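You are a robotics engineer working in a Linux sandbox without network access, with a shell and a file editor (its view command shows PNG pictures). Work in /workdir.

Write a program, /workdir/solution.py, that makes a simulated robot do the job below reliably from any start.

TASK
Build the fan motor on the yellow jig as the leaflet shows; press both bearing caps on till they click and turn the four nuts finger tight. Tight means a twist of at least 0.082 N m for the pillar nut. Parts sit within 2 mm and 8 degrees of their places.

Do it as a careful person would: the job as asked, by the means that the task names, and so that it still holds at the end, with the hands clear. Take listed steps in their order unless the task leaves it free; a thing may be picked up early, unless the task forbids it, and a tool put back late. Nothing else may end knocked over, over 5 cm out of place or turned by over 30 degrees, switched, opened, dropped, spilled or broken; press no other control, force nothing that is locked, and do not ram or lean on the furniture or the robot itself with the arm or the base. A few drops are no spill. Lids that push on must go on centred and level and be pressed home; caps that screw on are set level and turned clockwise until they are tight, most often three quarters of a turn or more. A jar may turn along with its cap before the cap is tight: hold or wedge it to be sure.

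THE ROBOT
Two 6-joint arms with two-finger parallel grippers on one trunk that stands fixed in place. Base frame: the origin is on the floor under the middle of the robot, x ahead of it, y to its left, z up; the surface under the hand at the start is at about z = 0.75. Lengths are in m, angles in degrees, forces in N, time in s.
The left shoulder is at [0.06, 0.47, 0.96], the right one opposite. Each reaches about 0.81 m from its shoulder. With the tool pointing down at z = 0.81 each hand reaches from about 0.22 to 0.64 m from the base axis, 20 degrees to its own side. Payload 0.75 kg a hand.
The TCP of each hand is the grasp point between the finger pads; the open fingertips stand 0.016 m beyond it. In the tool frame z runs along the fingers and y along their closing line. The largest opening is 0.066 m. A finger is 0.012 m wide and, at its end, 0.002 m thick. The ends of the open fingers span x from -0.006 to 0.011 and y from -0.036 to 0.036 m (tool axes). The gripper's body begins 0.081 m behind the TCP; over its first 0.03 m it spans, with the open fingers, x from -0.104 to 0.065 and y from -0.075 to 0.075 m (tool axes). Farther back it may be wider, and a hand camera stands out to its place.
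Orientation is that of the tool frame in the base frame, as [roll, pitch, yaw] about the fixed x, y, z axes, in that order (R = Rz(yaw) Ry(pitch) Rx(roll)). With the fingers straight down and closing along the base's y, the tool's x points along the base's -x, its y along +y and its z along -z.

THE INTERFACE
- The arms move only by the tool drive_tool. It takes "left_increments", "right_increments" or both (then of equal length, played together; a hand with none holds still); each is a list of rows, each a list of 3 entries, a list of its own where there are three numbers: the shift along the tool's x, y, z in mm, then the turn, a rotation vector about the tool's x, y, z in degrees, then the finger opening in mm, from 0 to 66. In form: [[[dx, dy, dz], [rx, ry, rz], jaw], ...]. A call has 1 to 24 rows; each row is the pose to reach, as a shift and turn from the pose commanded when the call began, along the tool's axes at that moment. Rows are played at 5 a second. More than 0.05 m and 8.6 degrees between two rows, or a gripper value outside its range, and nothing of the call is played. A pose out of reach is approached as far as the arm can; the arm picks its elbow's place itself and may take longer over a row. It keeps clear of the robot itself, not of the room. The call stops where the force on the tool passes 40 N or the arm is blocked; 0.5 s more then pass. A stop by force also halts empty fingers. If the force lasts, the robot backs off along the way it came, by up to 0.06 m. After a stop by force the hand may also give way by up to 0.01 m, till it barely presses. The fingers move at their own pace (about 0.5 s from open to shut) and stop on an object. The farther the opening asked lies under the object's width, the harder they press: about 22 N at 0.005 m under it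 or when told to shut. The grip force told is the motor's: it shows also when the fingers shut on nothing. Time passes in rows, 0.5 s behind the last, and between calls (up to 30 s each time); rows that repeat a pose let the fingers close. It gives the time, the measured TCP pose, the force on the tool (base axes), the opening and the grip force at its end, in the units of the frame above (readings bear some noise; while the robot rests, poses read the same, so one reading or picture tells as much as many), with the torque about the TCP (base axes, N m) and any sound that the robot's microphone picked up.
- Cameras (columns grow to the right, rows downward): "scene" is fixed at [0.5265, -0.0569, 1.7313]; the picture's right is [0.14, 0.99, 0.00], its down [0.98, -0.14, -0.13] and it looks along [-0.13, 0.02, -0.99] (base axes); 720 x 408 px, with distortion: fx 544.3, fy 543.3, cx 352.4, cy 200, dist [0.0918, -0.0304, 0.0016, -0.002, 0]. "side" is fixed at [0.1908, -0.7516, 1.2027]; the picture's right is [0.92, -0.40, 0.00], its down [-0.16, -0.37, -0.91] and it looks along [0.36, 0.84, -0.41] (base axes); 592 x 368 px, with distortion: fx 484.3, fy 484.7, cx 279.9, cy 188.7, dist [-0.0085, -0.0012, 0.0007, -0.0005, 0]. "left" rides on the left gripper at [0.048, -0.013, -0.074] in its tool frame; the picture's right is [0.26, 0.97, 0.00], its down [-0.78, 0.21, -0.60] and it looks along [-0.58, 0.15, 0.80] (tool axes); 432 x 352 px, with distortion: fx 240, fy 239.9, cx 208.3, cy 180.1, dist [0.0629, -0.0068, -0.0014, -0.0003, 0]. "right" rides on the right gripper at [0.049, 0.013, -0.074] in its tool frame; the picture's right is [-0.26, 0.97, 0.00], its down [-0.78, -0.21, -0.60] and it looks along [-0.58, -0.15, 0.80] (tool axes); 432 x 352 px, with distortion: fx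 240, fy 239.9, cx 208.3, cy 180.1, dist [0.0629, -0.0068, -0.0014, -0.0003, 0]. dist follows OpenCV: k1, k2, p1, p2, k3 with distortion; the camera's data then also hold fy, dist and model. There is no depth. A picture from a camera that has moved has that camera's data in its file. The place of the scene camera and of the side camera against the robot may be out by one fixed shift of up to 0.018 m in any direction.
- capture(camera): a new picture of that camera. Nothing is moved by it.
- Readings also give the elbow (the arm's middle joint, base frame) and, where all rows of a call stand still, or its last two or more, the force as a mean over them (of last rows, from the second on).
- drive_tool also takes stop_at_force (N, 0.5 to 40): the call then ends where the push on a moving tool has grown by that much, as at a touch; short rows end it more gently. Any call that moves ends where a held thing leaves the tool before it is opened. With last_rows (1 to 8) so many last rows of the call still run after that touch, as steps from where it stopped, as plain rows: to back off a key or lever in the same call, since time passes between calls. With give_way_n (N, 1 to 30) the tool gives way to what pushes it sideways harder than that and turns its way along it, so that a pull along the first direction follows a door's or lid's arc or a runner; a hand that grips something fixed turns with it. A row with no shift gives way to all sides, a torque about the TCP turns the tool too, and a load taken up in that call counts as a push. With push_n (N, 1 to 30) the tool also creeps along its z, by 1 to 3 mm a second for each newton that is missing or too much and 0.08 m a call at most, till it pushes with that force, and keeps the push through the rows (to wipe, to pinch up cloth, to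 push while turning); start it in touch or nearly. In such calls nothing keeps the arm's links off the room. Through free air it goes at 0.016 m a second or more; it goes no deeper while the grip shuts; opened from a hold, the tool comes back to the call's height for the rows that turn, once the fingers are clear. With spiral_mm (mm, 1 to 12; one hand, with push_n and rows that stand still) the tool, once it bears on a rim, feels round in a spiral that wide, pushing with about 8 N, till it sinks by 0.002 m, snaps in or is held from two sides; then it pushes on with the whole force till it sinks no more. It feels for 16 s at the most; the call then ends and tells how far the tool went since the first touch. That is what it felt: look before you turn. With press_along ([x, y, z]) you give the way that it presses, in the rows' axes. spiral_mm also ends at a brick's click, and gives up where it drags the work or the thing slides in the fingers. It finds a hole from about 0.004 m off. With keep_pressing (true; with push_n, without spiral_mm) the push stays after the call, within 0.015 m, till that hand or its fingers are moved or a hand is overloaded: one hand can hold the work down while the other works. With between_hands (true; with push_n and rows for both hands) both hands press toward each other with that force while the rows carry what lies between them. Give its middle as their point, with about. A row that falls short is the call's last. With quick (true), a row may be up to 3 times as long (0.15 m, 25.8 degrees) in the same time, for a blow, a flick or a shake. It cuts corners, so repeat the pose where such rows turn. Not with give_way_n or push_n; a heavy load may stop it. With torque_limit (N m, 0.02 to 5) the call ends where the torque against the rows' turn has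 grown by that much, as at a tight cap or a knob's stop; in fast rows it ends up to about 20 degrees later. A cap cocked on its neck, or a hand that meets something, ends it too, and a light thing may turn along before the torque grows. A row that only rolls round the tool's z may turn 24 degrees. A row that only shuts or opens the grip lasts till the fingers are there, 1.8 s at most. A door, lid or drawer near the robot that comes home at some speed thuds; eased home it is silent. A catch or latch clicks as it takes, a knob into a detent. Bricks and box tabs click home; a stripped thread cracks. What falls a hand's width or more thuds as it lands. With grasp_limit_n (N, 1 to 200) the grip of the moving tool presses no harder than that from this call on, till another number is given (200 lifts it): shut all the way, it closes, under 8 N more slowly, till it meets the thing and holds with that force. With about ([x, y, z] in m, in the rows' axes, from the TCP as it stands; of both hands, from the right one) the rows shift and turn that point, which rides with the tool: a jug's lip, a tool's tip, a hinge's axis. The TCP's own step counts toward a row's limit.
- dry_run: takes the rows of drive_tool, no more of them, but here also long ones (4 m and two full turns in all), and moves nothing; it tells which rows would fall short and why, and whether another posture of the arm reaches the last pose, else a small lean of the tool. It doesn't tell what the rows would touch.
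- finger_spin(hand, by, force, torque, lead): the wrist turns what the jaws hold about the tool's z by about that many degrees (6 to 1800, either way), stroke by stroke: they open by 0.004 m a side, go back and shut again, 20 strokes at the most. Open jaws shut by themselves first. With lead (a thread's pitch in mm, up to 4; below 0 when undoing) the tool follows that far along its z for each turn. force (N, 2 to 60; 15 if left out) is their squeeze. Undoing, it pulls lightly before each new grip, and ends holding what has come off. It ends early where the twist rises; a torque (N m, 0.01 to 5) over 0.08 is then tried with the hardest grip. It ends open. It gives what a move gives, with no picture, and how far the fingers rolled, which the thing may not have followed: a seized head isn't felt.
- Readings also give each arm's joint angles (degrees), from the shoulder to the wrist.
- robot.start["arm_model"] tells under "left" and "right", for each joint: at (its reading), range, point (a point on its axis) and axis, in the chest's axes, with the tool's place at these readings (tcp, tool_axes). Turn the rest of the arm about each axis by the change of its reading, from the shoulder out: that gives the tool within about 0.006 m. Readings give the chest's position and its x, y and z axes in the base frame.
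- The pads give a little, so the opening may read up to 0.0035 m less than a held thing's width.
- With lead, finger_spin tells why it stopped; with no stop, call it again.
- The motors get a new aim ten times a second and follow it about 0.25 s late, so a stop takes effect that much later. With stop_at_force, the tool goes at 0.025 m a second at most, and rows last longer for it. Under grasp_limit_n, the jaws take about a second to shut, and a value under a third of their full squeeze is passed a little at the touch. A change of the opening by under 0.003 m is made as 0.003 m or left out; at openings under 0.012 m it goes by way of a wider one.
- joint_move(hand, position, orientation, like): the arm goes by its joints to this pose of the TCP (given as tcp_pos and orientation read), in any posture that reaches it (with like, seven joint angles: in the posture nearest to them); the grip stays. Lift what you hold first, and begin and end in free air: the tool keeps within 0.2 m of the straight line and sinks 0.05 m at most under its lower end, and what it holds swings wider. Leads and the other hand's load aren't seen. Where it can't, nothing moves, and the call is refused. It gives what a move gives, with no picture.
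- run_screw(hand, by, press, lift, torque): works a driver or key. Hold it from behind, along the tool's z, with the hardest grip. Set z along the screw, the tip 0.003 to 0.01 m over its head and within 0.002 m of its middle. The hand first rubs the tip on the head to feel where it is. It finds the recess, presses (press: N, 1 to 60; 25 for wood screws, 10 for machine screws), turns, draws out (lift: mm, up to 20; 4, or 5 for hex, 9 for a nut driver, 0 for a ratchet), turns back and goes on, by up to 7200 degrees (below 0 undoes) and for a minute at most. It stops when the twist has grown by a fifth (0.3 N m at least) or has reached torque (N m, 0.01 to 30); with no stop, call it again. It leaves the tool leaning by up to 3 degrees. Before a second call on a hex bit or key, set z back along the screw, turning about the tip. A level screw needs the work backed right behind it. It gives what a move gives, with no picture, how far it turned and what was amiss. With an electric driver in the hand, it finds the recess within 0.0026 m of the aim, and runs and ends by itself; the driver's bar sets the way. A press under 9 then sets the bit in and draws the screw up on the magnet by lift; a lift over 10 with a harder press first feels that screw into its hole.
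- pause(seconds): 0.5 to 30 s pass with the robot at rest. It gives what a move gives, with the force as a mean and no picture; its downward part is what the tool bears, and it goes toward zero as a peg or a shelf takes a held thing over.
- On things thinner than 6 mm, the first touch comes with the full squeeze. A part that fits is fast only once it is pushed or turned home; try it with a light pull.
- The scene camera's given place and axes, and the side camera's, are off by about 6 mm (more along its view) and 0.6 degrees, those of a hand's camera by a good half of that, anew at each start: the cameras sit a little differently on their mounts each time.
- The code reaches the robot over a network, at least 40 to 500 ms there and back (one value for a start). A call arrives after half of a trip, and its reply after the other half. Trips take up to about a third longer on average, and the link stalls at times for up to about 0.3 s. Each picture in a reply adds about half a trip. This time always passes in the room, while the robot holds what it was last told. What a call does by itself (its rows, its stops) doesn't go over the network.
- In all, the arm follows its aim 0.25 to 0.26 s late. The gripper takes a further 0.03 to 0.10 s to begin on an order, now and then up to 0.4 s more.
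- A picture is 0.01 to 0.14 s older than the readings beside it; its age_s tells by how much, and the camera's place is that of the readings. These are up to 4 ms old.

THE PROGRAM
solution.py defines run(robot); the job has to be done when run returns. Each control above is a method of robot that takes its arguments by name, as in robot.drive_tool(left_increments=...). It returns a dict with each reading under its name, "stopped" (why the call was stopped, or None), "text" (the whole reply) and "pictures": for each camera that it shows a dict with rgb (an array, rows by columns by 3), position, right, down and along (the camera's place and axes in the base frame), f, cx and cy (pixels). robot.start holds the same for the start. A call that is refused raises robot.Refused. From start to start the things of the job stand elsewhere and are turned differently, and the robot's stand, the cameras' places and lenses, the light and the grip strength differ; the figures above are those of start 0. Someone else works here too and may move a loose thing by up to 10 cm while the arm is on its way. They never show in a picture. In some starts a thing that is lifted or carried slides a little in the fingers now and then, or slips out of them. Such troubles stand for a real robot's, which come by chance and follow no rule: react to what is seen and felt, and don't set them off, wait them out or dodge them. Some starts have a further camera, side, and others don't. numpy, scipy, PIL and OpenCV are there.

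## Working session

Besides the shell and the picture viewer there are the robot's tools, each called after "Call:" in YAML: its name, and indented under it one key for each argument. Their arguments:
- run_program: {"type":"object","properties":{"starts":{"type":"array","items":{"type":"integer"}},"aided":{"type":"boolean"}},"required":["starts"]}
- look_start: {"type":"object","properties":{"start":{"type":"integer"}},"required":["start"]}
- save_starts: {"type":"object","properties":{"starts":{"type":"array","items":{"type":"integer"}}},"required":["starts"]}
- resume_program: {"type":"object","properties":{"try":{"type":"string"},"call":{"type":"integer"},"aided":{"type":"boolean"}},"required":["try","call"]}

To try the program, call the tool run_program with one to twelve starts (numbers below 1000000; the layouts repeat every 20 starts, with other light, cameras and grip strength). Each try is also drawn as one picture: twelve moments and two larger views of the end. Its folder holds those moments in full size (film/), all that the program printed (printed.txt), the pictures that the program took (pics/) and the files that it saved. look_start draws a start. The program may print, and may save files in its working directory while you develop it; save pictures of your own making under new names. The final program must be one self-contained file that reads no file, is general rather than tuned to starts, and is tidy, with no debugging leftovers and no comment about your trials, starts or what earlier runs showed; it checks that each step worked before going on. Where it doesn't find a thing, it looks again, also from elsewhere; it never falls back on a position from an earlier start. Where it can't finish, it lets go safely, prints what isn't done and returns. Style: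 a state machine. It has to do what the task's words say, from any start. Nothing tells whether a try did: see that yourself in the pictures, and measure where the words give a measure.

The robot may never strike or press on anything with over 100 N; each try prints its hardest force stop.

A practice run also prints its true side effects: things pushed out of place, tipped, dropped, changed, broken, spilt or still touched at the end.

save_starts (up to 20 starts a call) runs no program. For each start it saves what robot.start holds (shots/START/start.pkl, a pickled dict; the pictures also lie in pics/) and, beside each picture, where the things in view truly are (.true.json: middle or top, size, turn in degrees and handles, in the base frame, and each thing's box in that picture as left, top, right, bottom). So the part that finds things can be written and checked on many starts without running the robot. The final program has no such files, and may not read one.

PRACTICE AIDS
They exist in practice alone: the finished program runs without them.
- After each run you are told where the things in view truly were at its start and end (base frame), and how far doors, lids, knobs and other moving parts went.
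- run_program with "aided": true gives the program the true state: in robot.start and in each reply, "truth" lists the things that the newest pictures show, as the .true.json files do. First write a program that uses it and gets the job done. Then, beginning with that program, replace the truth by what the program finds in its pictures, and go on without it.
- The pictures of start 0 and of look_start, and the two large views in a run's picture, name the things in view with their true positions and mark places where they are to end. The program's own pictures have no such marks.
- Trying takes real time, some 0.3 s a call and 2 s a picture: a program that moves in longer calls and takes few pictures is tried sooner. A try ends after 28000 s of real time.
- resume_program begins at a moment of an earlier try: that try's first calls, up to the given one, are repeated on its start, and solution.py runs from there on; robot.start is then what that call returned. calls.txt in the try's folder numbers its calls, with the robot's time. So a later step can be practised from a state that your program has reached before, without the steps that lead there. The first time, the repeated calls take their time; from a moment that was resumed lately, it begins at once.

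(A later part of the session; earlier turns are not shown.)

```bash
cd /workdir; cat src/a_geo.py src/b_vis.py
```

```text
from contextlib import suppress
from enum import Enum, auto
from itertools import product
from typing import NamedTuple

import cv2
import numpy as np
from scipy.spatial import ConvexHull, cKDTree
from scipy.spatial.transform import Rotation as Rot

UP = np.array([0., 0., 1.])


def unit(v):
    return v / np.maximum(np.linalg.norm(v, axis=-1, keepdims=True), 1e-12)


def rv(v):
    """The rotation matrix of a rotation vector in degrees."""
    return cv2.Rodrigues(np.radians(np.asarray(v, float)))[0]


def to_rv(R):
    return Rot.from_matrix(R).as_rotvec(degrees=True)


def Ry(a):
    c, s = np.cos(np.radians(a)), np.sin(np.radians(a))
    return np.array([[c, 0, s], [0, 1, 0], [-s, 0, c]])


def Rz(a):
    c, s = np.cos(np.radians(a)), np.sin(np.radians(a))
    return np.array([[c, -s, 0], [s, c, 0], [0, 0, 1]])


def wrap(a, period=360):
    return (a + period / 2) % period - period / 2


def bearing(v):
    return np.degrees(np.arctan2(v[1], v[0]))


def slant(R):
    """How many degrees a frame's z leans from the vertical."""
    return np.degrees(np.arccos(np.clip(R[2, 2], -1, 1)))


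def attitude(heading, tilt):
    """The tool's axes with its closing line level and its fingers pointing down and, by tilt, along heading."""
    return Rz(heading) @ Ry(180 - tilt)


def corners(k):
    return [(k, k), (-k, k), (-k, -k), (k, -k)]
class Frame:
    """A rigid frame (mm). It may ride on a parent; with a prior, a fit may move it."""

    def __init__(self, R=None, p=(0, 0, 0), parent=None):
        self.R = np.eye(3) if R is None else np.array(R, float)
        self.p = np.array(p, float)
        self.parent = parent
        self.prior = None
        self.cov = None

    def world(self):
        if self.parent is None:
            return self.R, self.p
        R, p = self.parent.world()
        return R @ self.R, R @ self.p + p

    def chain(self):
        return [self] + (self.parent.chain() if self.parent else [])

    def loosen(self, shift, turn, lever=(0, 0, 0)):
        """Let a fit move the frame: spreads in mm and degrees, along the parent's axes, about a point."""
        sigma = np.r_[np.broadcast_to(shift, 3), np.radians(np.broadcast_to(turn, 3))]
        A = np.eye(6)
        A[:3, 3:] = np.cross(lever, np.eye(3)).T
        return self.believe(A @ np.diag(np.maximum(sigma, 1e-5) ** 2) @ A.T)

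    def believe(self, cov):
        self.prior = (self.R.copy(), self.p.copy(), np.linalg.inv(cov))
        return self

    def fix(self):
        self.prior = None
        return self

    def nudge(self, d):
        self.p = self.p + d[:3]
        self.R = Rot.from_rotvec(d[3:]).as_matrix() @ self.R

    def offset(self):
        R, p, _ = self.prior
        return np.r_[self.p - p, Rot.from_matrix(self.R @ R.T).as_rotvec()]

    def move_to(self, parent):
        R, p = self.world()
        A, b = parent.world() if parent else (np.eye(3), np.zeros(3))
        self.R, self.p, self.parent = A.T @ R, A.T @ (p - b), parent
        return self


class Shape:
    """What a camera can see of a solid: its rims, the outlines of its round walls, and what it hides."""

    def __init__(self, step=1.5):
        self.step = step
        self.points, self.tangents = np.zeros((0, 3)), np.zeros((0, 3))
        self.walls, self.slabs = np.zeros((0, 5)), np.zeros((0, 7))
        self.hulls = []

    def _count(self, length):
        return max(2, int(round(length / self.step)))

    def line(self, a, b, n=None):
        a, b = np.array(a, float), np.array(b, float)
        n = n or self._count(np.linalg.norm(b - a))
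        t = (np.arange(n)[:, None] + .5) / n
        self.points = np.r_[self.points, a + t * (b - a)]
        self.tangents = np.r_[self.tangents, np.tile((b - a) / n, (n, 1))]
        return self

    def ring(self, r, z, at=(0, 0), arc=(0, 360)):
        span = np.radians(arc[1] - arc[0])
        n = self._count(r * span)
        a = np.radians(arc[0]) + span * (np.arange(n) + .5) / n
        c, s = np.cos(a), np.sin(a)
        self.points = np.r_[self.points, np.c_[at[0] + r * c, at[1] + r * s, z + 0 * a]]
        self.tangents = np.r_[self.tangents, np.c_[-s, c, 0 * a] * r * span / n]
        return self

    def square(self, half, corner, z):
        k = half - corner
        for turn in (0, 90, 180, 270):
            A = Rz(turn)
            self.line(A @ [half, -k, z], A @ [half, k, z])
            if corner > 1:
                self.ring(corner, z, (A @ [k, k, 0])[:2], (turn, turn + 90))
        return self

    def wall(self, r, z0, z1, at=(0, 0)):
        n = self._count(z1 - z0)
        z = z0 + (z1 - z0) * (np.arange(n) + .5) / n
        self.walls = np.r_[self.walls, [[at[0], at[1], h, r, (z1 - z0) / n] for h in z]]
        return self

    def slab(self, half, z0, z1, corner=None, hole=0., at=(0, 0)):
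        self.slabs = np.r_[self.slabs, [[at[0], at[1], half, half if corner is None else corner, hole, z0, z1]]]
        return self

    def tube(self, r, z0, z1, hole=0., at=(0, 0)):
        self.ring(r, z0, at).ring(r, z1, at).wall(r, z0, z1, at).slab(r, z0, z1, hole=hole, at=at)
        return self.ring(hole, z1, at) if hole else self

    def block(self, half, corner, z0, z1, hole=0., foot=True):
        self.square(half, corner, z1).slab(half, z0, z1, corner, hole)
        if foot:
            self.square(half, corner, z0)
        for at in corners(half - corner):
            self.wall(corner, z0, z1, at)
        return self

    def hull(self, points):
        self.hulls.append(np.unique(ConvexHull(points).equations.round(6), axis=0))
        return self

    def edges(self, eye):
        """Edge points and tangents, with the walls' outlines as seen from the eye."""
        w = self.walls
        if not len(w):
            return self.points, self.tangents
        d = eye[:2] - w[:, :2]
        a = np.arctan2(d[:, 1], d[:, 0])
        b = np.arccos(np.minimum(w[:, 3] / np.maximum(np.hypot(*d.T), 1e-6), 1))
        a, w = np.r_[a + b, a - b], np.r_[w, w]
        P = w[:, :3] + w[:, 3:4] * np.c_[np.cos(a), np.sin(a), 0 * a]
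        return np.r_[self.points, P], np.r_[self.tangents, w[:, 4:5] * UP]

    def hides(self, P, eye):
        """Which of these points the solid hides from the eye."""
        D = eye - P
        D[np.abs(D) < 1e-6] = 1e-6
        hidden = np.zeros(len(P), bool)
        if len(self.slabs):
            s = self.slabs[:, None, :]
            ta, tb = (s[..., 5] + .15 - P[:, 2]) / D[:, 2], (s[..., 6] - .15 - P[:, 2]) / D[:, 2]
            ox, oy = P[:, 0] - s[..., 0], P[:, 1] - s[..., 1]
            dd = D[:, 0] ** 2 + D[:, 1] ** 2
            mid = -(ox * D[:, 0] + oy * D[:, 1]) / dd
            outer = (s[..., 2] - s[..., 3]) * 1.4143 + s[..., 3]
            chord = np.sqrt(np.maximum(mid ** 2 + (outer ** 2 - ox ** 2 - oy ** 2) / dd, 0))
            t0 = np.maximum(np.maximum(np.minimum(ta, tb), mid - chord), 0)
            t1 = np.minimum(np.minimum(np.maximum(ta, tb), mid + chord), 1)
            k, i = np.nonzero(t1 > t0)
            t = t0[k, i, None] + (t1 - t0)[k, i, None] * np.linspace(0, 1, 11)
            x, y = ox[k, i, None] + t * D[i, :1], oy[k, i, None] + t * D[i, 1:2]
            half, corner, hole = self.slabs[k, 2:5].T[..., None]
            qx, qy = np.abs(x) - half + corner, np.abs(y) - half + corner
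            depth = corner - np.hypot(np.maximum(qx, 0), np.maximum(qy, 0)) - np.minimum(np.maximum(qx, qy), 0)
            hidden[i[((depth > .12) & ((np.hypot(x, y) > hole + .12) | (hole == 0))).any(1)]] = True
        for planes in self.hulls:
            out, rate = P @ planes[:, :3].T + planes[:, 3], D @ planes[:, :3].T
            t = -out / np.where(np.abs(rate) < 1e-9, 1e-9, rate)
            hidden |= np.where(rate < 0, t, 0).max(1, initial=0) < np.where(rate >= 0, t, 1).min(1, initial=1)
        return hidden

    def distance(self, P):
        """How far each of these points lies outside the solid's slabs."""
        s = self.slabs[:, None, :]
        x, y = P[:, 0] - s[..., 0], P[:, 1] - s[..., 1]
        qx, qy = np.abs(x) - s[..., 2] + s[..., 3], np.abs(y) - s[..., 2] + s[..., 3]
        out = np.hypot(np.maximum(qx, 0), np.maximum(qy, 0)) + np.minimum(np.maximum(qx, qy), 0) - s[..., 3]
        out = np.maximum(out, np.where(s[..., 4] > 0, s[..., 4] - np.hypot(x, y), -99))
        over = np.maximum(s[..., 5] - P[:, 2], P[:, 2] - s[..., 6])
        return (np.hypot(np.maximum(out, 0), np.maximum(over, 0)) + np.minimum(np.maximum(out, over), 0)).min(0, initial=99)


class Body(Frame):
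    def __init__(self, shape, R=None, p=(0, 0, 0), parent=None, name=''):
        super().__init__(R, p, parent)
        self.shape, self.name = shape, name


def camera_axes(pic):
    u, _, v = np.linalg.svd(np.c_[pic['right'], pic['down'], pic['along']])
    return u @ v


def unhidden(X, eye, bodies):
    """Which of these points none of the bodies hides from the eye."""
    seen = np.ones(len(X), bool)
    for b in bodies:
        R, p = b.world()
        if seen.any():
            seen[seen] = ~b.shape.hides((X[seen] - p) @ R, (eye - p) @ R)
    return seen


class View:
    """A picture, its lens and the frame of its camera."""

    def __init__(self, pic, frame, screens=()):
        self.rgb = pic['rgb']
        self.frame, self.screens, self.likenesses = frame, list(screens), {}
        self.focal = np.array([pic['f'], pic.get('fy', pic['f'])])
        self.centre = np.array([pic['cx'], pic['cy']])
        self.dist = np.array(pic.get('dist', np.zeros(5)), float)
        self.size = np.array(self.rgb.shape[1::-1])
        img = cv2.GaussianBlur(self.rgb.astype(np.float32), (0, 0), .6)
        self.img = img
        level = cv2.GaussianBlur(img.mean(2), (0, 0), 2.)[..., None] + 25
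        slopes = []
        for dx, dy in ((1, 0), (0, 1)):
            g = cv2.Scharr(img, cv2.CV_32F, dx, dy) / 32
            shade = (g * img).sum(2, keepdims=True) / ((img * img).sum(2, keepdims=True) + 1) * img
            slopes.append((shade + 2.5 * (g - shade)) / level)
        self.gx, self.gy = slopes

    def local(self, X):
        R, p = self.frame.world()
        return (X - p) @ R

    def pixels(self, C):
        xy = C[..., :2] / np.maximum(C[..., 2:], 1e-3)
        xy = np.clip(xy, -2, 2)
        x, y = xy[..., 0], xy[..., 1]
        k1, k2, p1, p2, k3 = self.dist
        r2 = x * x + y * y
        rr = np.minimum(r2, 1.6)
        k = 1 + rr * (k1 + rr * (k2 + rr * k3))
        return np.stack([x * k + 2 * p1 * x * y + p2 * (r2 + 2 * x * x),
                         y * k + p1 * (r2 + 2 * y * y) + 2 * p2 * x * y], -1) * self.focal + self.centre

    def project(self, X):
        return self.pixels(self.local(np.asarray(X, float)))

    def inside(self, uv, margin=2):
        return ((uv > margin) & (uv < self.size - 1 - margin)).all(-1)

    def rays(self, uv):
        K = np.array([[self.focal[0], 0, self.centre[0]], [0, self.focal[1], self.centre[1]], [0, 0, 1]])
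        xy = cv2.undistortPoints(np.asarray(uv, float).reshape(-1, 1, 2), K, self.dist)[:, 0]
        return unit(np.c_[xy, np.ones(len(xy))] @ self.frame.world()[0].T)

    @staticmethod
    def sample(img, uv):
        flat = np.ascontiguousarray(uv, np.float32).reshape(-1, uv.shape[-2] if uv.ndim > 2 else 1, 2)
        out = [cv2.remap(img, flat[k:k + 30000], None, cv2.INTER_LINEAR) for k in range(0, len(flat), 30000)]
        return np.concatenate(out).reshape(uv.shape[:-1] + img.shape[2:])

    def strength(self, uv, n):
        """How clear an edge with normal n is at these pixels."""
        gx, gy = self.sample(self.gx, uv), self.sample(self.gy, uv)
        nx, ny = n[..., :1].astype(np.float32), n[..., 1:].astype(np.float32)
        across, along = gx * nx + gy * ny, gy * nx - gx * ny
        return np.sqrt((across * across).sum(-1)) - .8 * np.sqrt((along * along).sum(-1))

    def clear(self, X, bodies):
        return unhidden(X, self.frame.world()[1], list(bodies) + [s for s in self.screens if s not in bodies])


class Edges:
    """The edge points of some bodies that a view shows, and where the picture has them."""

    def __init__(self, view, bodies, others=()):
        self.view, self.bodies = view, bodies
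        eye = view.frame.world()[1]
        P, X, T, who = [], [], [], []
        for k, b in enumerate(bodies):
            R, p = b.world()
            a, t = b.shape.edges((eye - p) @ R)
            P.append(a), X.append(a @ R.T + p), T.append(t @ R.T), who.append(np.full(len(a), k))
        P, X, T, who = map(np.concatenate, (P, X, T, who))
        C = view.local(X)
        uv = view.pixels(C)
        keep = (C[:, 2] > 15) & view.inside(uv, 3)
        keep[keep] = view.clear(X[keep], list(bodies) + [b for b in others if b not in bodies])
        self.index = np.nonzero(keep)[0]
        self.P, self.who, self.uv = P[keep], who[keep], uv[keep]
        t = view.project(X[keep] + T[keep] * .5) - view.project(X[keep] - T[keep] * .5)
        self.share = np.minimum(np.linalg.norm(t, axis=1) / 3, 1.3)
        self.normal = unit(t) @ [[0, 1], [-1, 0]]
        self.target, self.weight = self.uv, np.zeros(len(self.uv))

    def seek(self, span):
        """Look along each normal, up to span pixels, for the edge."""
        if not len(self.uv):
            return self
        s = np.arange(-np.ceil(span) - .5, np.ceil(span) + 1, .5)
        at = self.uv[:, None] + s[:, None] * self.normal[:, None]
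        m = self.view.strength(at, self.normal[:, None])
        a, b, c = m[:, :-2], m[:, 1:-1], m[:, 2:]
        clarity = np.maximum(b, 0) ** 2 / (b * b + .05 ** 2)
        score = np.where((b >= a) & (b > c), clarity * np.sqrt(np.abs(b)) * np.exp(-(s[1:-1] / span) ** 2 * 1.5), 0)
        k, i = score.argmax(1), np.arange(len(m))
        fine = .25 * (a[i, k] - c[i, k]) / np.minimum(a[i, k] - 2 * b[i, k] + c[i, k], -1e-9)
        self.target = self.uv + (s[1:-1][k] + np.clip(fine, -.3, .3))[:, None] * self.normal
        self.weight = np.where(score[i, k] > 0, clarity[i, k], 0) * self.share
        return self

    def points(self):
        X = np.empty_like(self.P)
        for k, b in enumerate(self.bodies):
            R, p = b.world()
            X[self.who == k] = self.P[self.who == k] @ R.T + p
        return X

    def misses(self, X=None):
        return ((self.view.project(self.points() if X is None else X) - self.target) * self.normal).sum(1)

    def signs(self, frame):
        """1 where a frame carries the edge point, -1 where it carries the camera, 0 where both or neither."""
        return np.array([frame in b.chain() for b in self.bodies], float)[self.who] - (frame in self.view.frame.chain())

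    def rows(self, free):
        """The misses in pixels and their slopes against the free frames."""
        X = self.points()
        C = self.view.local(X)
        n = self.normal * self.view.focal / C[:, 2:]
        g = np.c_[n, -(n * C[:, :2]).sum(1) / C[:, 2]] @ self.view.frame.world()[0].T
        J = np.zeros((len(X), 6 * len(free)))
        for j, f in enumerate(free):
            sign = self.signs(f)
            i = np.nonzero(sign)[0]
            A = f.parent.world()[0] if f.parent else np.eye(3)
            J[i, 6 * j:6 * j + 6] = sign[i, None] * np.c_[g[i] @ A, np.cross(X[i] - f.world()[1], g[i]) @ A]
        return self.misses(X), J

    def agreement(self, body=None, within=.9):
        """The share of the expected edges that the picture shows, and their length in pixels."""
        i = np.ones(len(self.who), bool) if body is None else self.who == self.bodies.index(body)
        total = self.share[i].sum()
        return (self.weight * (np.abs(self.misses()) < within))[i].sum() / max(total, 1e-6), 3 * total


def fit(sightings, free, others=(), spans=(5, 3, 2, 1.5)):
    """Move the free frames till the bodies' edges lie on those in the pictures. sightings: (view, bodies)."""
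    for span in spans:
        found = [Edges(view, bodies, others).seek(span) for view, bodies in sightings]
        for scale in (span * .6, span * .4, span * .3):
            H, g = np.zeros((6 * len(free),) * 2), np.zeros(6 * len(free))
            for e in found:
                r, J = e.rows(free)
                w = e.weight / (1 + (r / scale) ** 2) ** 2 / max(scale, .8) ** 2
                H += J.T @ (J * w[:, None])
                g += J.T @ (w * r)
            for j, f in enumerate(free):
                k = slice(6 * j, 6 * j + 6)
                H[k, k] += f.prior[2]
                g[k] += f.prior[2] @ f.offset()
            cov = np.linalg.inv(H)
            step = -cov @ g
            for j, f in enumerate(free):
                k = slice(6 * j, 6 * j + 6)
                f.nudge(step[k])
                f.cov = cov[k, k]
    return found


BINS = 8


def nearest_edges(view):
    """For each direction of an edge's normal and each pixel: the nearest pixel with such an edge."""
    if not hasattr(view, 'nearest'):
        xx, yy, xy = (view.gx ** 2).sum(2), (view.gy ** 2).sum(2), (view.gx * view.gy).sum(2)
        angle = .5 * np.arctan2(2 * xy, xx - yy)
        size = np.sqrt(np.hypot(xx - yy, 2 * xy)) * 4000
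        ridge = cv2.Canny((size * np.cos(angle)).astype(np.int16), (size * np.sin(angle)).astype(np.int16),
                          110, 200, L2gradient=True) > 0
        view.nearest = np.zeros((BINS, *angle.shape, 2), np.int16)
        for k in range(BINS):
            on = ridge & (np.abs(np.cos(angle - k * np.pi / BINS)) > np.cos(.85 * np.pi / BINS))
            on[0, 0] = True
            label = cv2.distanceTransformWithLabels((~on).astype(np.uint8), cv2.DIST_L2, 3,
                                                    labelType=cv2.DIST_LABEL_PIXEL)[1]
            view.nearest[k] = np.argwhere(on)[:, ::-1][label - 1]
    return view.nearest


def search(sightings, frame, others=(), tries=200, spread=1.):
    """Try many poses of a frame within its prior, draw each toward the pictures' edges and keep the best."""
    sets = []
    for view, bodies in sightings:
        e = Edges(view, bodies, others)
        sign = e.signs(frame)
        share = e.share * (sign != 0)
        if share.sum() > 3:
            i = np.unique(np.searchsorted(np.cumsum(share), np.linspace(.001, .999, 320) * share.sum()))
            bins = np.round(np.arctan2(*e.normal[i].T[::-1]) / np.pi * BINS).astype(int) % BINS
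            sets.append((view, e.points()[i], sign[i[0]], e.rows([frame])[1][i], e.normal[i], bins, share.sum() / len(i)))
    info, now, origin = frame.prior[2], frame.offset(), frame.world()[1]
    axes = frame.parent.world()[0] if frame.parent else np.eye(3)
    D = np.random.default_rng(0).standard_normal((tries, 6)) @ np.linalg.cholesky(np.linalg.inv(info)).T * spread - now
    D[0] = 0
    for scale in (14, 10, 7, 5, 4, 4, 3, 2.5, 2, 1.5, 1.5) if sets else ():
        H, g = np.tile(info, (len(D), 1, 1)), (D + now) @ info
        score = -.5 * (g * (D + now)).sum(1)
        shift, turn = D[:, None, :3] @ axes.T, Rot.from_rotvec(D[:, 3:] @ axes.T).as_matrix()
        for view, X, sign, J, normal, bins, share in sets:
            moved = (X - origin) @ turn.transpose(0, 2, 1) + shift if sign > 0 else (X - origin - shift) @ turn
            at = view.project(moved + origin)
            x, y = np.moveaxis(np.clip(np.round(at), 0, view.size - 1).astype(int), 2, 0)
            miss = at - nearest_edges(view)[bins, y, x]
            near = share / (1 + (miss ** 2).sum(2) / scale ** 2) ** 2
            H += (near @ (J[:, :, None] * J[:, None]).reshape(-1, 36)).reshape(-1, 6, 6) / scale ** 2
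            g += (near * (miss * normal).sum(2)) @ J / scale ** 2
            score += near.sum(1)
        D -= np.linalg.solve(H, g[..., None])[..., 0]
        if scale <= 4:
            D = D[np.argsort(-score)[:len(D) // 2 + 1]]
    frame.nudge(D[0])
```

```bash
cd /workdir; cat src/c_arm.py src/d_parts.py
```

```text
UPPER_ARM, FOREARM, HAND = np.array([60., 0., 300.]), 300., 199.7
CAMERA_MOUNT = {'left': ([-31.15, -24.0, 72.46], [48.5, -12.9, -72.9]),
                'right': ([-25.68, -33.4, 100.8], [48.5, 12.9, -73.6])}
OPEN = 66.
SAG = np.array([0, .13, .07, .08, .1, 0])
FRICTION, LOAD_FRICTION = np.array([.17, 0, .3, .15, .15, .15]), np.array([0, .095, 0, 0, 0, 0])
STIFFNESS = np.array([.75, 4.6, 4., 1.36, .65, .18])
PRESS_STIFFNESS = np.array([1.5, 4.3, 4.2, 1.4, 1.2, 1.])
NUDGES = np.stack(np.meshgrid(*[np.linspace(-1.5, 1.5, 7)] * 3), -1).reshape(-1, 3)
# The errors of an arm's readings: six joint offsets, then a shift and a turn at the tool, and the same at the bench.
USUAL_ERRORS = np.r_[[0] * 6, -2.45, [0] * 11]
ERROR_SPREAD = np.r_[.7, .3, .5, 2.5, 2.5, 2.5, .6, .6, .6, .3, .3, .3, 10, 10, 5, .3, .3, 2.5]
STRAY = np.diag(np.r_[[.5] * 3, [.15] * 3] ** 2)
PIVOT = np.array([500., 0., 760.])
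TO_DEGREES = np.diag(np.r_[1, 1, 1, np.degrees([1, 1, 1])])


def finger_edges(side):
    m = np.array([1, side, 1])
    return (Shape().line([10.9, 0, 16.1] * m, [1, 0, 16.1] * m, 14)
            .line([10.9, 1.63, 16.1] * m, [19.5, 23.74, -30] * m, 40)
            .line([1, 0, 16.1] * m, [-19.05, 5.47, -40] * m, 40))


def skin(sections, step):
    """Points on a solid whose cross-sections (z, x0, x1, y0, y1) are rectangles."""
    sections, points = np.array(sections, float), []
    for z in np.linspace(sections[0, 0], sections[-1, 0], int(np.ptp(sections[:, 0]) / step) + 2):
        x0, x1, y0, y1 = (np.interp(z, sections[:, 0], column) for column in sections.T[1:])
        x, y = np.meshgrid(*(np.linspace(a, b, int((b - a) / step) + 2) for a, b in ((x0, x1), (y0, y1))))
        rim = (x == x0) | (x == x1) | (y == y0) | (y == y1) | (z == sections[-1, 0])
        points.append(np.c_[x[rim], y[rim], np.full(rim.sum(), z)])
    return np.concatenate(points)


FINGER = [(-72, -18, 18, 7.5, 25), (-52, -24, 28, 7, 26), (-44, -21.5, 30, 6.7, 26), (-36, -18.5, 27.5, 6, 24.6),
          (16.1, 1, 10.9, 0, 1.6)]
FINGER_SKIN = skin(FINGER, 2.5)
HAND_SKIN = np.r_[skin([(-115, -28, 28, -76, 76), (-72, -20, 20, -72, 72)], 6),
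                  skin([(-98, 20, 68, -28, 28), (-68, 38, 62, -26, 26)], 6),
                  skin([(-150, -105, -28, -28, 28), (-95, -105, -55, -28, 28)], 8),
                  skin([(-240, -35, 35, -35, 35), (-115, -30, 30, -30, 30)], 10)]
PINCH = np.array([5.9, 0, 14.])


def finger_solid(side):
    m = np.array([1, side, 1])
    blade = [[11.5, -.6, 16.7], [.4, -.6, 16.7], [11.5, 2.2, 16.7], [.4, 2.2, 16.7], [22.3, 5.7, -40], [22.3, 28.5, -40],
             [-20.5, 4.9, -40], [-20.5, 27, -40], [-27, 7, -60], [-27, 27, -60], [21, 8, -72], [21, 28, -72]]
    knee = [[x, y, z] for x, z in ((21, -34), (30, -43), (32, -50), (28, -58), (15, -62), (15, -36)) for y in (6, 28)]
    return Shape().hull(blade * m).hull(knee * m)


FINGERS = {side: finger_solid(side) for side in (1, -1)}


def fingers(tool, gap):
    return [Body(FINGERS[s], p=(0, s * gap / 2, 0), parent=tool) for s in (1, -1)]


def hand_skin(gap, load=None):
    """Points on a hand and on what it holds, in the tool's frame."""
    finger = FINGER_SKIN + [0, gap / 2, 0]
    held = np.zeros((0, 3))
    if load is not None:
        held = np.r_[load.shape.points, [[0, 0, load.shape.slabs[:, 5].min()]]] @ load.R.T + load.p
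    return np.r_[finger, finger * [1, -1, 1], HAND_SKIN, held]


def clearance(R, p, points, bodies, least=25.):
    """The least distance between some bodies and these points of a hand at a pose."""
    X = points @ R.T + p
    for body in bodies:
        A, b = body.world()
        slabs = body.shape.slabs
        if X[:, 2].min() < b[2] + slabs[:, 6].max() + 40 * (1 - A[2, 2]) + least:
            P = (X - b) @ A
            wide = (np.abs(slabs[:, :2]).max(1) + slabs[:, 2]).max() + least
            near = (np.abs(P[:, 0]) < wide) & (np.abs(P[:, 1]) < wide) & (P[:, 2] < slabs[:, 6].max() + least)
            least = body.shape.distance(P[near]).min(initial=least)
    return least


class Trouble(Exception):
    """Something hasn't gone as it should."""


class Slip(Trouble):
    """What the fingers held has left them."""


class Arm:
    """One arm: its kinematics, what the camera has shown of their errors, and moves that allow for its friction."""
    just_driven = None

    def __init__(self, robot, name):
        self.robot, self.name = robot, name
        self.side = 1 if name == 'right' else -1
        self.shoulder = np.array([60., -470. * self.side, 960.])
        self.errors, self.doubt = USUAL_ERRORS, np.diag(ERROR_SPREAD ** 2)
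        self.marks, self.stray = [], np.zeros(6)
        self.jaw, self.load, self.weight, self.clicks = OPEN, None, 0., 0
        self.take(robot.start)
        self.goal = self.aim = self.q
        self.sense, self.trim, self.way = np.zeros(6), np.zeros((2, 6)), np.zeros(6)
        self.told_mount = self.mount_in(robot.start['pictures'][name])
        self.mount = self.find_mount(robot.start['pictures'][name])

    def forward(self, q):
        """The tool's axes and place at these joint angles, and their slopes (mm and degrees per degree)."""
        s = self.side
        R1 = Rz(s * q[0])
        R3 = R1 @ Ry(q[1] + q[2])
        elbow = self.shoulder + R1 @ Ry(q[1]) @ UPPER_ARM
        wrist = elbow + R3[:, 2] * FOREARM
        R5 = R3 @ Rz(s * q[3]) @ Ry(q[4])
        p = wrist + R5[:, 2] * HAND
        axes = np.array([s * UP, R1[:, 1], R1[:, 1], s * R3[:, 2], R5[:, 1], s * R5[:, 2]])
        levers = p - np.array([self.shoulder, self.shoulder, elbow, wrist, wrist, wrist])
        return R5 @ Rz(s * q[5]), p, np.c_[np.radians(np.cross(axes, levers)), axes].T

    def inverse(self, R, p):
        """The joint angles for a pose; beyond the reach, those of the stretched arm."""
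        w = p - R[:, 2] * HAND - self.shoulder
        a, b = np.linalg.norm(UPPER_ARM), FOREARM
        bend = np.arccos(np.clip((w @ w - a * a - b * b) / (2 * a * b), -1, 1))
        crook = np.arctan2(UPPER_ARM[0], UPPER_ARM[2])
        q1 = np.degrees(np.arctan2(np.hypot(*w[:2]), w[2]) - np.arctan2(b * np.sin(bend), a + b * np.cos(bend)) - crook)
        q2 = np.degrees(bend + crook)
        M = (Rz(bearing(w)) @ Ry(q1 + q2)).T @ R
        return np.array([self.side * bearing(w), q1, q2, self.side * bearing(M[:, 2]), slant(M),
                         self.side * bearing([-M[2, 0], M[2, 1]])])

    def take(self, reply):
        """Note the readings of a reply."""
        n = self.name
        self.read(np.delete(reply[n + '_joint angles'], 2),
                  Rot.from_euler('xyz', reply[n + '_orientation'], degrees=True).as_matrix(),
                  np.array(reply[n + '_tcp_pos']) * 1000)
        self.gap = reply[n + '_finger_gap'] * 1000
        self.force = np.array(reply.get(n + '_mean force', reply[n + '_wrist_force']))
        self.torque = np.array(reply[n + '_wrist_torque'])
        self.clicks += any(sound in str(reply.get('heard')) for sound in ('snap', 'click'))

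    def read(self, q, R, p):
        A, b, J = self.forward(q)
        self.q = q + np.linalg.solve(J.T @ J + np.eye(6), J.T @ np.r_[p - b, to_rv(R @ A.T)])

    def pose(self, q=None):
        """Where the tool truly is at these joint readings."""
        e, bench = self.errors, rv(self.errors[15:])
        R, p, _ = self.forward((self.q if q is None else q) + e[:6])
        return (rv(self.stray[3:]) @ bench @ R @ rv(e[9:12]),
                bench @ (p + R @ e[6:9] - PIVOT) + PIVOT + e[12:15] + self.stray[:3])

    def joints(self, R, p):
        """The joint readings at which the tool truly has this pose."""
        e, bench = self.errors, rv(self.errors[15:])
        A = bench.T @ rv(self.stray[3:]).T @ R @ rv(e[9:12]).T
        return self.inverse(A, bench.T @ (p - PIVOT - e[12:15] - self.stray[:3]) + PIVOT - A @ e[6:9]) - e[:6]

    def slopes(self, q):
        """How the tool's true pose changes with each of the errors."""
        R, p, J = self.forward(q + self.errors[:6])
        none, one = np.zeros((3, 3)), np.eye(3)
        return np.c_[J, np.block([[R, none, one, np.radians(np.cross(one, p - PIVOT)).T], [none, R, none, one]])]

    def surprise(self, q, tool):
        """How far a tool frame that was seen lies from where the readings put it."""
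        R, p = self.pose(q)
        return np.r_[tool.p - p, to_rv(tool.R @ R.T)]

    def command(self, q, sense):
        """The command that brings the joints to q against gravity and, in the sense that they move, friction."""
        load = -self.forward(q)[2][2]
        trim = self.trim[0] * (1 - sense) / 2 + self.trim[1] * (1 + sense) / 2
        give = self.weight * np.degrees(load) / 1000 / STIFFNESS
        return q - load * SAG - give + (FRICTION + np.abs(load) * LOAD_FRICTION + .35 * np.abs(give)) * sense - trim

    def head_for(self, q):
        self.sense = np.clip(self.sense + (q - self.goal) / .08, -1, 1)
        self.goal = q
        return self.command(q, self.sense)

    def strain(self, q):
        """How far the shoulder's command has to lead it to raise the arm here."""
        return (q - self.command(q, -np.ones(6)))[1] - self.trim[0, 1]

    def jump(self, q):
        """A short move through free air by an absolute command, which is more exact than rows are."""
        aim = self.head_for(q)
        R, p, _ = self.forward(aim)
        try:
            self.take(self.robot.joint_move(hand=self.name, position=list(p / 1000), like=list(np.insert(aim, 2, 0)),
                                            orientation=list(Rot.from_matrix(R).as_euler('xyz', degrees=True))))
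            self.aim, Arm.just_driven = aim, None
        except self.robot.Refused:
            self.follow([q])

    def halt(self):
        """Stay where the arm has got to."""
        self.goal, self.aim, self.sense = self.q, self.q, np.zeros(6)
        self.jump(self.q)

    def way_down(self, q, height, point):
        """The joints' travel that sinks a point by this height, with a slight turn so that no joint stands still."""
        R, _, J = self.forward(q)
        ways = np.c_[-height * UP - np.cross(np.radians(NUDGES), R @ point), NUDGES] @ np.linalg.inv(J).T
        lively = np.minimum(np.abs(ways) / [.25, .4, .5, .7, .7, .3], 1).min(1)
        return ways[np.argmax(lively - .15 * np.linalg.norm(NUDGES, axis=1))]

    def settle(self, R, p, across, along, point=PINCH, height=8):
        """Come down on a pose, again if need be, till a point of the tool is this near to its place. Returns the miss."""
        if np.linalg.norm(self.pose()[1] - p) > height + 8:
            self.go(R, p + (height + 3) * UP, pace=10)
        shift = np.zeros(3)
        for k in range(4):
            q = self.joints(R, p + shift)
            way = self.way_down(q, height, point)
            self.jump(q - way)
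            self.jump(q)
            A, b = self.pose()
            miss = A @ point + b - R @ point - p
            if np.hypot(*miss[:2]) < across and abs(miss[2]) < along:
                break
            self.trim[(self.sense > 0) * 1, range(6)] += np.clip(self.q - q, -.5, .5) * .3
            self.trim = np.clip(self.trim, -.7, .7)
            shift -= np.clip(miss, -4, 4) * (.65 if k == 0 else .35)
        self.way = way / height
        return miss

    def sink(self, depth):
        """Go on down the way that the arm has settled, so that no joint turns back."""
        self.follow([self.goal + self.way * d for d in np.linspace(0, depth, int(depth / 3) + 2)[1:]])

    def drive(self, aims, jaws=None, **options):
        """Play joint commands, one a row."""
        jaws = np.broadcast_to(self.jaw if jaws is None else jaws, len(aims))
        for k in range(0, len(aims), 24):
            A, b, _ = self.forward(self.aim)
            poses = [self.forward(q)[:2] for q in aims[k:k + 24]]
            rows = [[list(A.T @ (p - b)), list(to_rv(A.T @ R)), float(jaw)] for (R, p), jaw in zip(poses, jaws[k:])]
            reply = self.robot.drive_tool(**{self.name + '_increments': rows}, **options)
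            self.take(reply)
            self.aim, self.jaw, Arm.just_driven = aims[k + len(rows) - 1], rows[-1][2], self
            if reply['stopped'] or np.abs(self.q - self.aim).max() > 9:
                self.halt()
                why = str(reply['stopped'])
                raise (Slip if 'left the tool' in why else Trouble)(f'the {self.name} arm stopped short: {why}')

    def follow(self, path, jaws=None, **options):
        """Go through these joint readings, one a row, with each joint's friction taken up ahead of it."""
        aims = [self.head_for(q) for q in path]
        rows, openings, last = [], [], self.aim
        for q, jaw in zip(aims, np.broadcast_to(self.jaw if jaws is None else jaws, len(aims))):
            n = self.rows_between(last, q, 44, 7.5)
            rows += [last + (q - last) * (k + 1) / n for k in range(n)]
            openings += [jaw] * n
            last = q
        self.drive(rows, openings, **options)

    def rows_between(self, q0, q1, mm, degrees):
        rates = [self.forward(q)[2] @ (q1 - q0) for q in np.linspace(q0, q1, 1 if np.abs(q1 - q0).max() < 5 else 5)]
        return int(max(max(np.linalg.norm(r[:3]) / mm, np.linalg.norm(r[3:]) / degrees) for r in rates)) + 1

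    def line(self, R, p, pace, start=None):
        """Joint readings along a straight way to a pose, at pace mm a row, slowing toward the end."""
        A, b = start or self.pose(self.goal)
        turn = to_rv(R @ A.T)
        n = int(max(np.linalg.norm(p - b) / pace, np.linalg.norm(turn) / min(pace, 6))) + 1
        steps = np.r_[np.ones(n - 1), .6, .3, .1]
        return [self.joints(rv(turn * t) @ A, b + (p - b) * t) for t in np.cumsum(steps) / steps.sum()]

    def go(self, R, p, pace=12, jaw=None):
        self.follow(self.line(R, p, pace), jaw)

    def swing(self, q0, q1):
        """Joint readings along a steady turn of the joints, slowing toward the end."""
        steps = np.r_[.5, np.ones(self.rows_between(q0, q1, 32, 7) - 1), .6, .3, .1]
        return [q0 + (q1 - q0) * t for t in np.cumsum(steps) / steps.sum()]

    def grip(self, jaw, **options):
        self.drive([self.aim] * 2, jaw, **options)

    def mount_in(self, pic):
        """The camera's axes and place against the tool's readings, as a picture's data give them."""
        R, p, _ = self.forward(self.q)
        return R.T @ camera_axes(pic), R.T @ (np.array(pic['position']) * 1000 - p)

    def find_mount(self, pic):
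        """Where the camera truly sits on the gripper, from the open fingers in its picture."""
        camera = Frame(rv(CAMERA_MOUNT[self.name][0]), CAMERA_MOUNT[self.name][1]).loosen(4, .35)
        sightings = [(View(pic, camera), [Body(finger_edges(s), p=(0, s * self.gap / 2, 0)) for s in (1, -1)])]
        search(sightings, camera)
        fit(sightings, [camera], spans=(4, 3, 2, 1.5))
        return camera.fix()

    def look(self):
        """A view from the hand's camera. Its data also tell how far the joints have crept since the last readings."""
        pic = self.robot.capture(camera=self.name)['pictures'][self.name]
        if Arm.just_driven is self:
            self.told_mount, Arm.just_driven = self.mount_in(pic), None
        R = camera_axes(pic) @ self.told_mount[0].T
        self.read(self.q, R, np.array(pic['position']) * 1000 - R @ self.told_mount[1])
        tool = Frame()
        view = View(pic, Frame(self.mount.R, self.mount.p, tool), fingers(tool, self.gap))
        view.tool, view.arm, view.q = tool, self, self.q
        return self.expect(view)

    def expect(self, view, spread=1):
        """Set a view's tool frame to what the readings make of it, as loose as the arm's errors are unknown."""
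        slopes, keep = self.slopes(view.q), 0
        if self.marks:
            keep = np.exp(-np.linalg.norm(view.q - self.marks[-1][0]) / 60)
            slopes = slopes - keep * self.slopes(self.marks[-1][0])
        cov, to_radians = slopes @ self.doubt @ slopes.T + (1.25 - keep ** 2) * STRAY, np.linalg.inv(TO_DEGREES)
        view.tool.R, view.tool.p = self.pose(view.q)
        view.tool.believe(to_radians @ cov @ to_radians * spread ** 2)
        return view

    def learn(self, view):
        """Fit the errors to the poses that the camera has shown; what is left over at the newest is kept as well."""
        self.marks = [mark for mark in self.marks if np.linalg.norm(mark[0] - view.q) > 8][-24:] + [(view.q, view.tool)]
        self.stray = np.zeros(6)
        for leniency in (np.inf, 40, 20):
            H, g = np.diag(ERROR_SPREAD ** -2), (USUAL_ERRORS - self.errors) / ERROR_SPREAD ** 2
            for q, tool in self.marks:
                miss, slopes = self.surprise(q, tool), self.slopes(q)
                info = np.linalg.inv(TO_DEGREES @ tool.cov @ TO_DEGREES + STRAY)
                gain = slopes.T @ info / (1 + miss @ info @ miss / leniency)
                H, g = H + gain @ slopes, g + gain @ miss
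            self.doubt = np.linalg.inv(H)
            self.errors = self.errors + self.doubt @ g
        self.stray = self.surprise(view.q, view.tool)
ROD_PITCH, ROD_RADIUS, ROD_TOP, JIG_TOP, SHAFT_TOP = 22.5, 2.25, 95.3, 23.8, 96.9


def jig_shape():
    s = Shape(3).block(50.3, 6.8, 0, JIG_TOP).ring(6.3, JIG_TOP)
    for at in corners(ROD_PITCH):
        s.wall(ROD_RADIUS, JIG_TOP, ROD_TOP - 3, at).slab(ROD_RADIUS, JIG_TOP, ROD_TOP, at=at)
    return s


def plate(z0, z1, hole=0., corner=5.4, bore=2.9):
    s = Shape(2).block(29.05, corner, z0, z1, hole)
    for at in corners(ROD_PITCH):
        s.ring(bore, z1, at)
    return s


def nut_shape():
    s = Shape().ring(2.35, 17.8)
    tips = [Rz(60 * k) @ [6.83, 0, 0] for k in range(6)]
    for a, b in zip(tips, np.roll(tips, 1, 0)):
        s.line(a, b).line(a + 17.8 * UP, b + 17.8 * UP).line(a, a + 17.8 * UP)
    return s.slab(5.9, 0, 17.8).hull([a * .98 + z * UP for a in tips for z in (.1, 17.7)])


class Kind(NamedTuple):
    """A kind of thing. Its patch is a ring (inner and outer radius, height) that shows its colour, which is given
    against the mat's as brightness, red less blue, and green less the two."""
    shape: Shape
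    count: int
    period: int
    radius: float
    patch: tuple
    colour: tuple
    stand: float = 0
    weight: float = 0


KINDS = {
    'jig': Kind(jig_shape(), 1, 90, 68, (10, 45, JIG_TOP), (.14, 1.47, .28)),
    'rear bell': Kind(plate(0, 19.5, 25.2).slab(29, 0, 3.7, 5.4, 4.8).ring(25.2, 19.5).ring(25.2, 3.9).ring(8.45, 4.6),
                      1, 90, 39, (10, 27, 11), (-.9, .28, -.01), weight=.6),
    'front bell': Kind(plate(0, 19.8).ring(8.55, 21.5).ring(4.85, 19.8), 1, 90, 39, (10, 27, 16), (.4, .34, .01),
                       weight=.6),
    'stator': Kind(plate(0, 19.7, corner=5, bore=2.8).slab(23, 19.7, 27, hole=18), 1, 90, 39, (18.5, 22.5, 26),
                   (-.45, 1.39, 0), stand=10.1, weight=3.6),
    'armature': Kind(Shape(2).tube(17.5, 0, 21.7).wall(3.55, 21.7, 94.5).ring(2.4, SHAFT_TOP).slab(3.5, -31, SHAFT_TOP),
                     1, 0, 17.5, (5, 16, 20), (.13, .42, .03), stand=34.3, weight=2),
    'bush': Kind(Shape().ring(6.6, 10.4).ring(4, 10.4).wall(7.25, 3, 8).ring(6.6, 0).slab(6.6, 0, 10.4).slab(7.25, 2.5, 8.5),
                 2, 0, 7.25, (2, 6.5, 6), (-.63, 1.1, .15)),
    'felt': Kind(Shape().tube(11.4, 0, 7.1, 7.8).ring(7.8, 0), 2, 0, 11.4, (8.3, 11, 6), (.64, .39, .03)),
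    'cap': Kind(Shape().tube(14.7, 0, 12.6, 5.75), 2, 0, 14.7, (6.5, 13.5, 12), (.08, .51, .04)),
    'spacer': Kind(Shape().tube(7.5, 0, 13, 4.4), 1, 0, 7.5, (4.5, 7, 11), (.37, .41, .04)),
    'washer': Kind(Shape().tube(6.4, 0, 2.2, 3.3), 4, 0, 6.4, (3.5, 6, 2), (-.22, 1.04, -.23), stand=10.4),
    'nut': Kind(nut_shape(), 4, 60, 6.8, (0, 5, 10), (-.8, 1.35, .32), stand=1.8),
}
ARMATURE_BLOCK = Shape().slab(25, 0, 31)
FOOT = {'stator': 8.}
```

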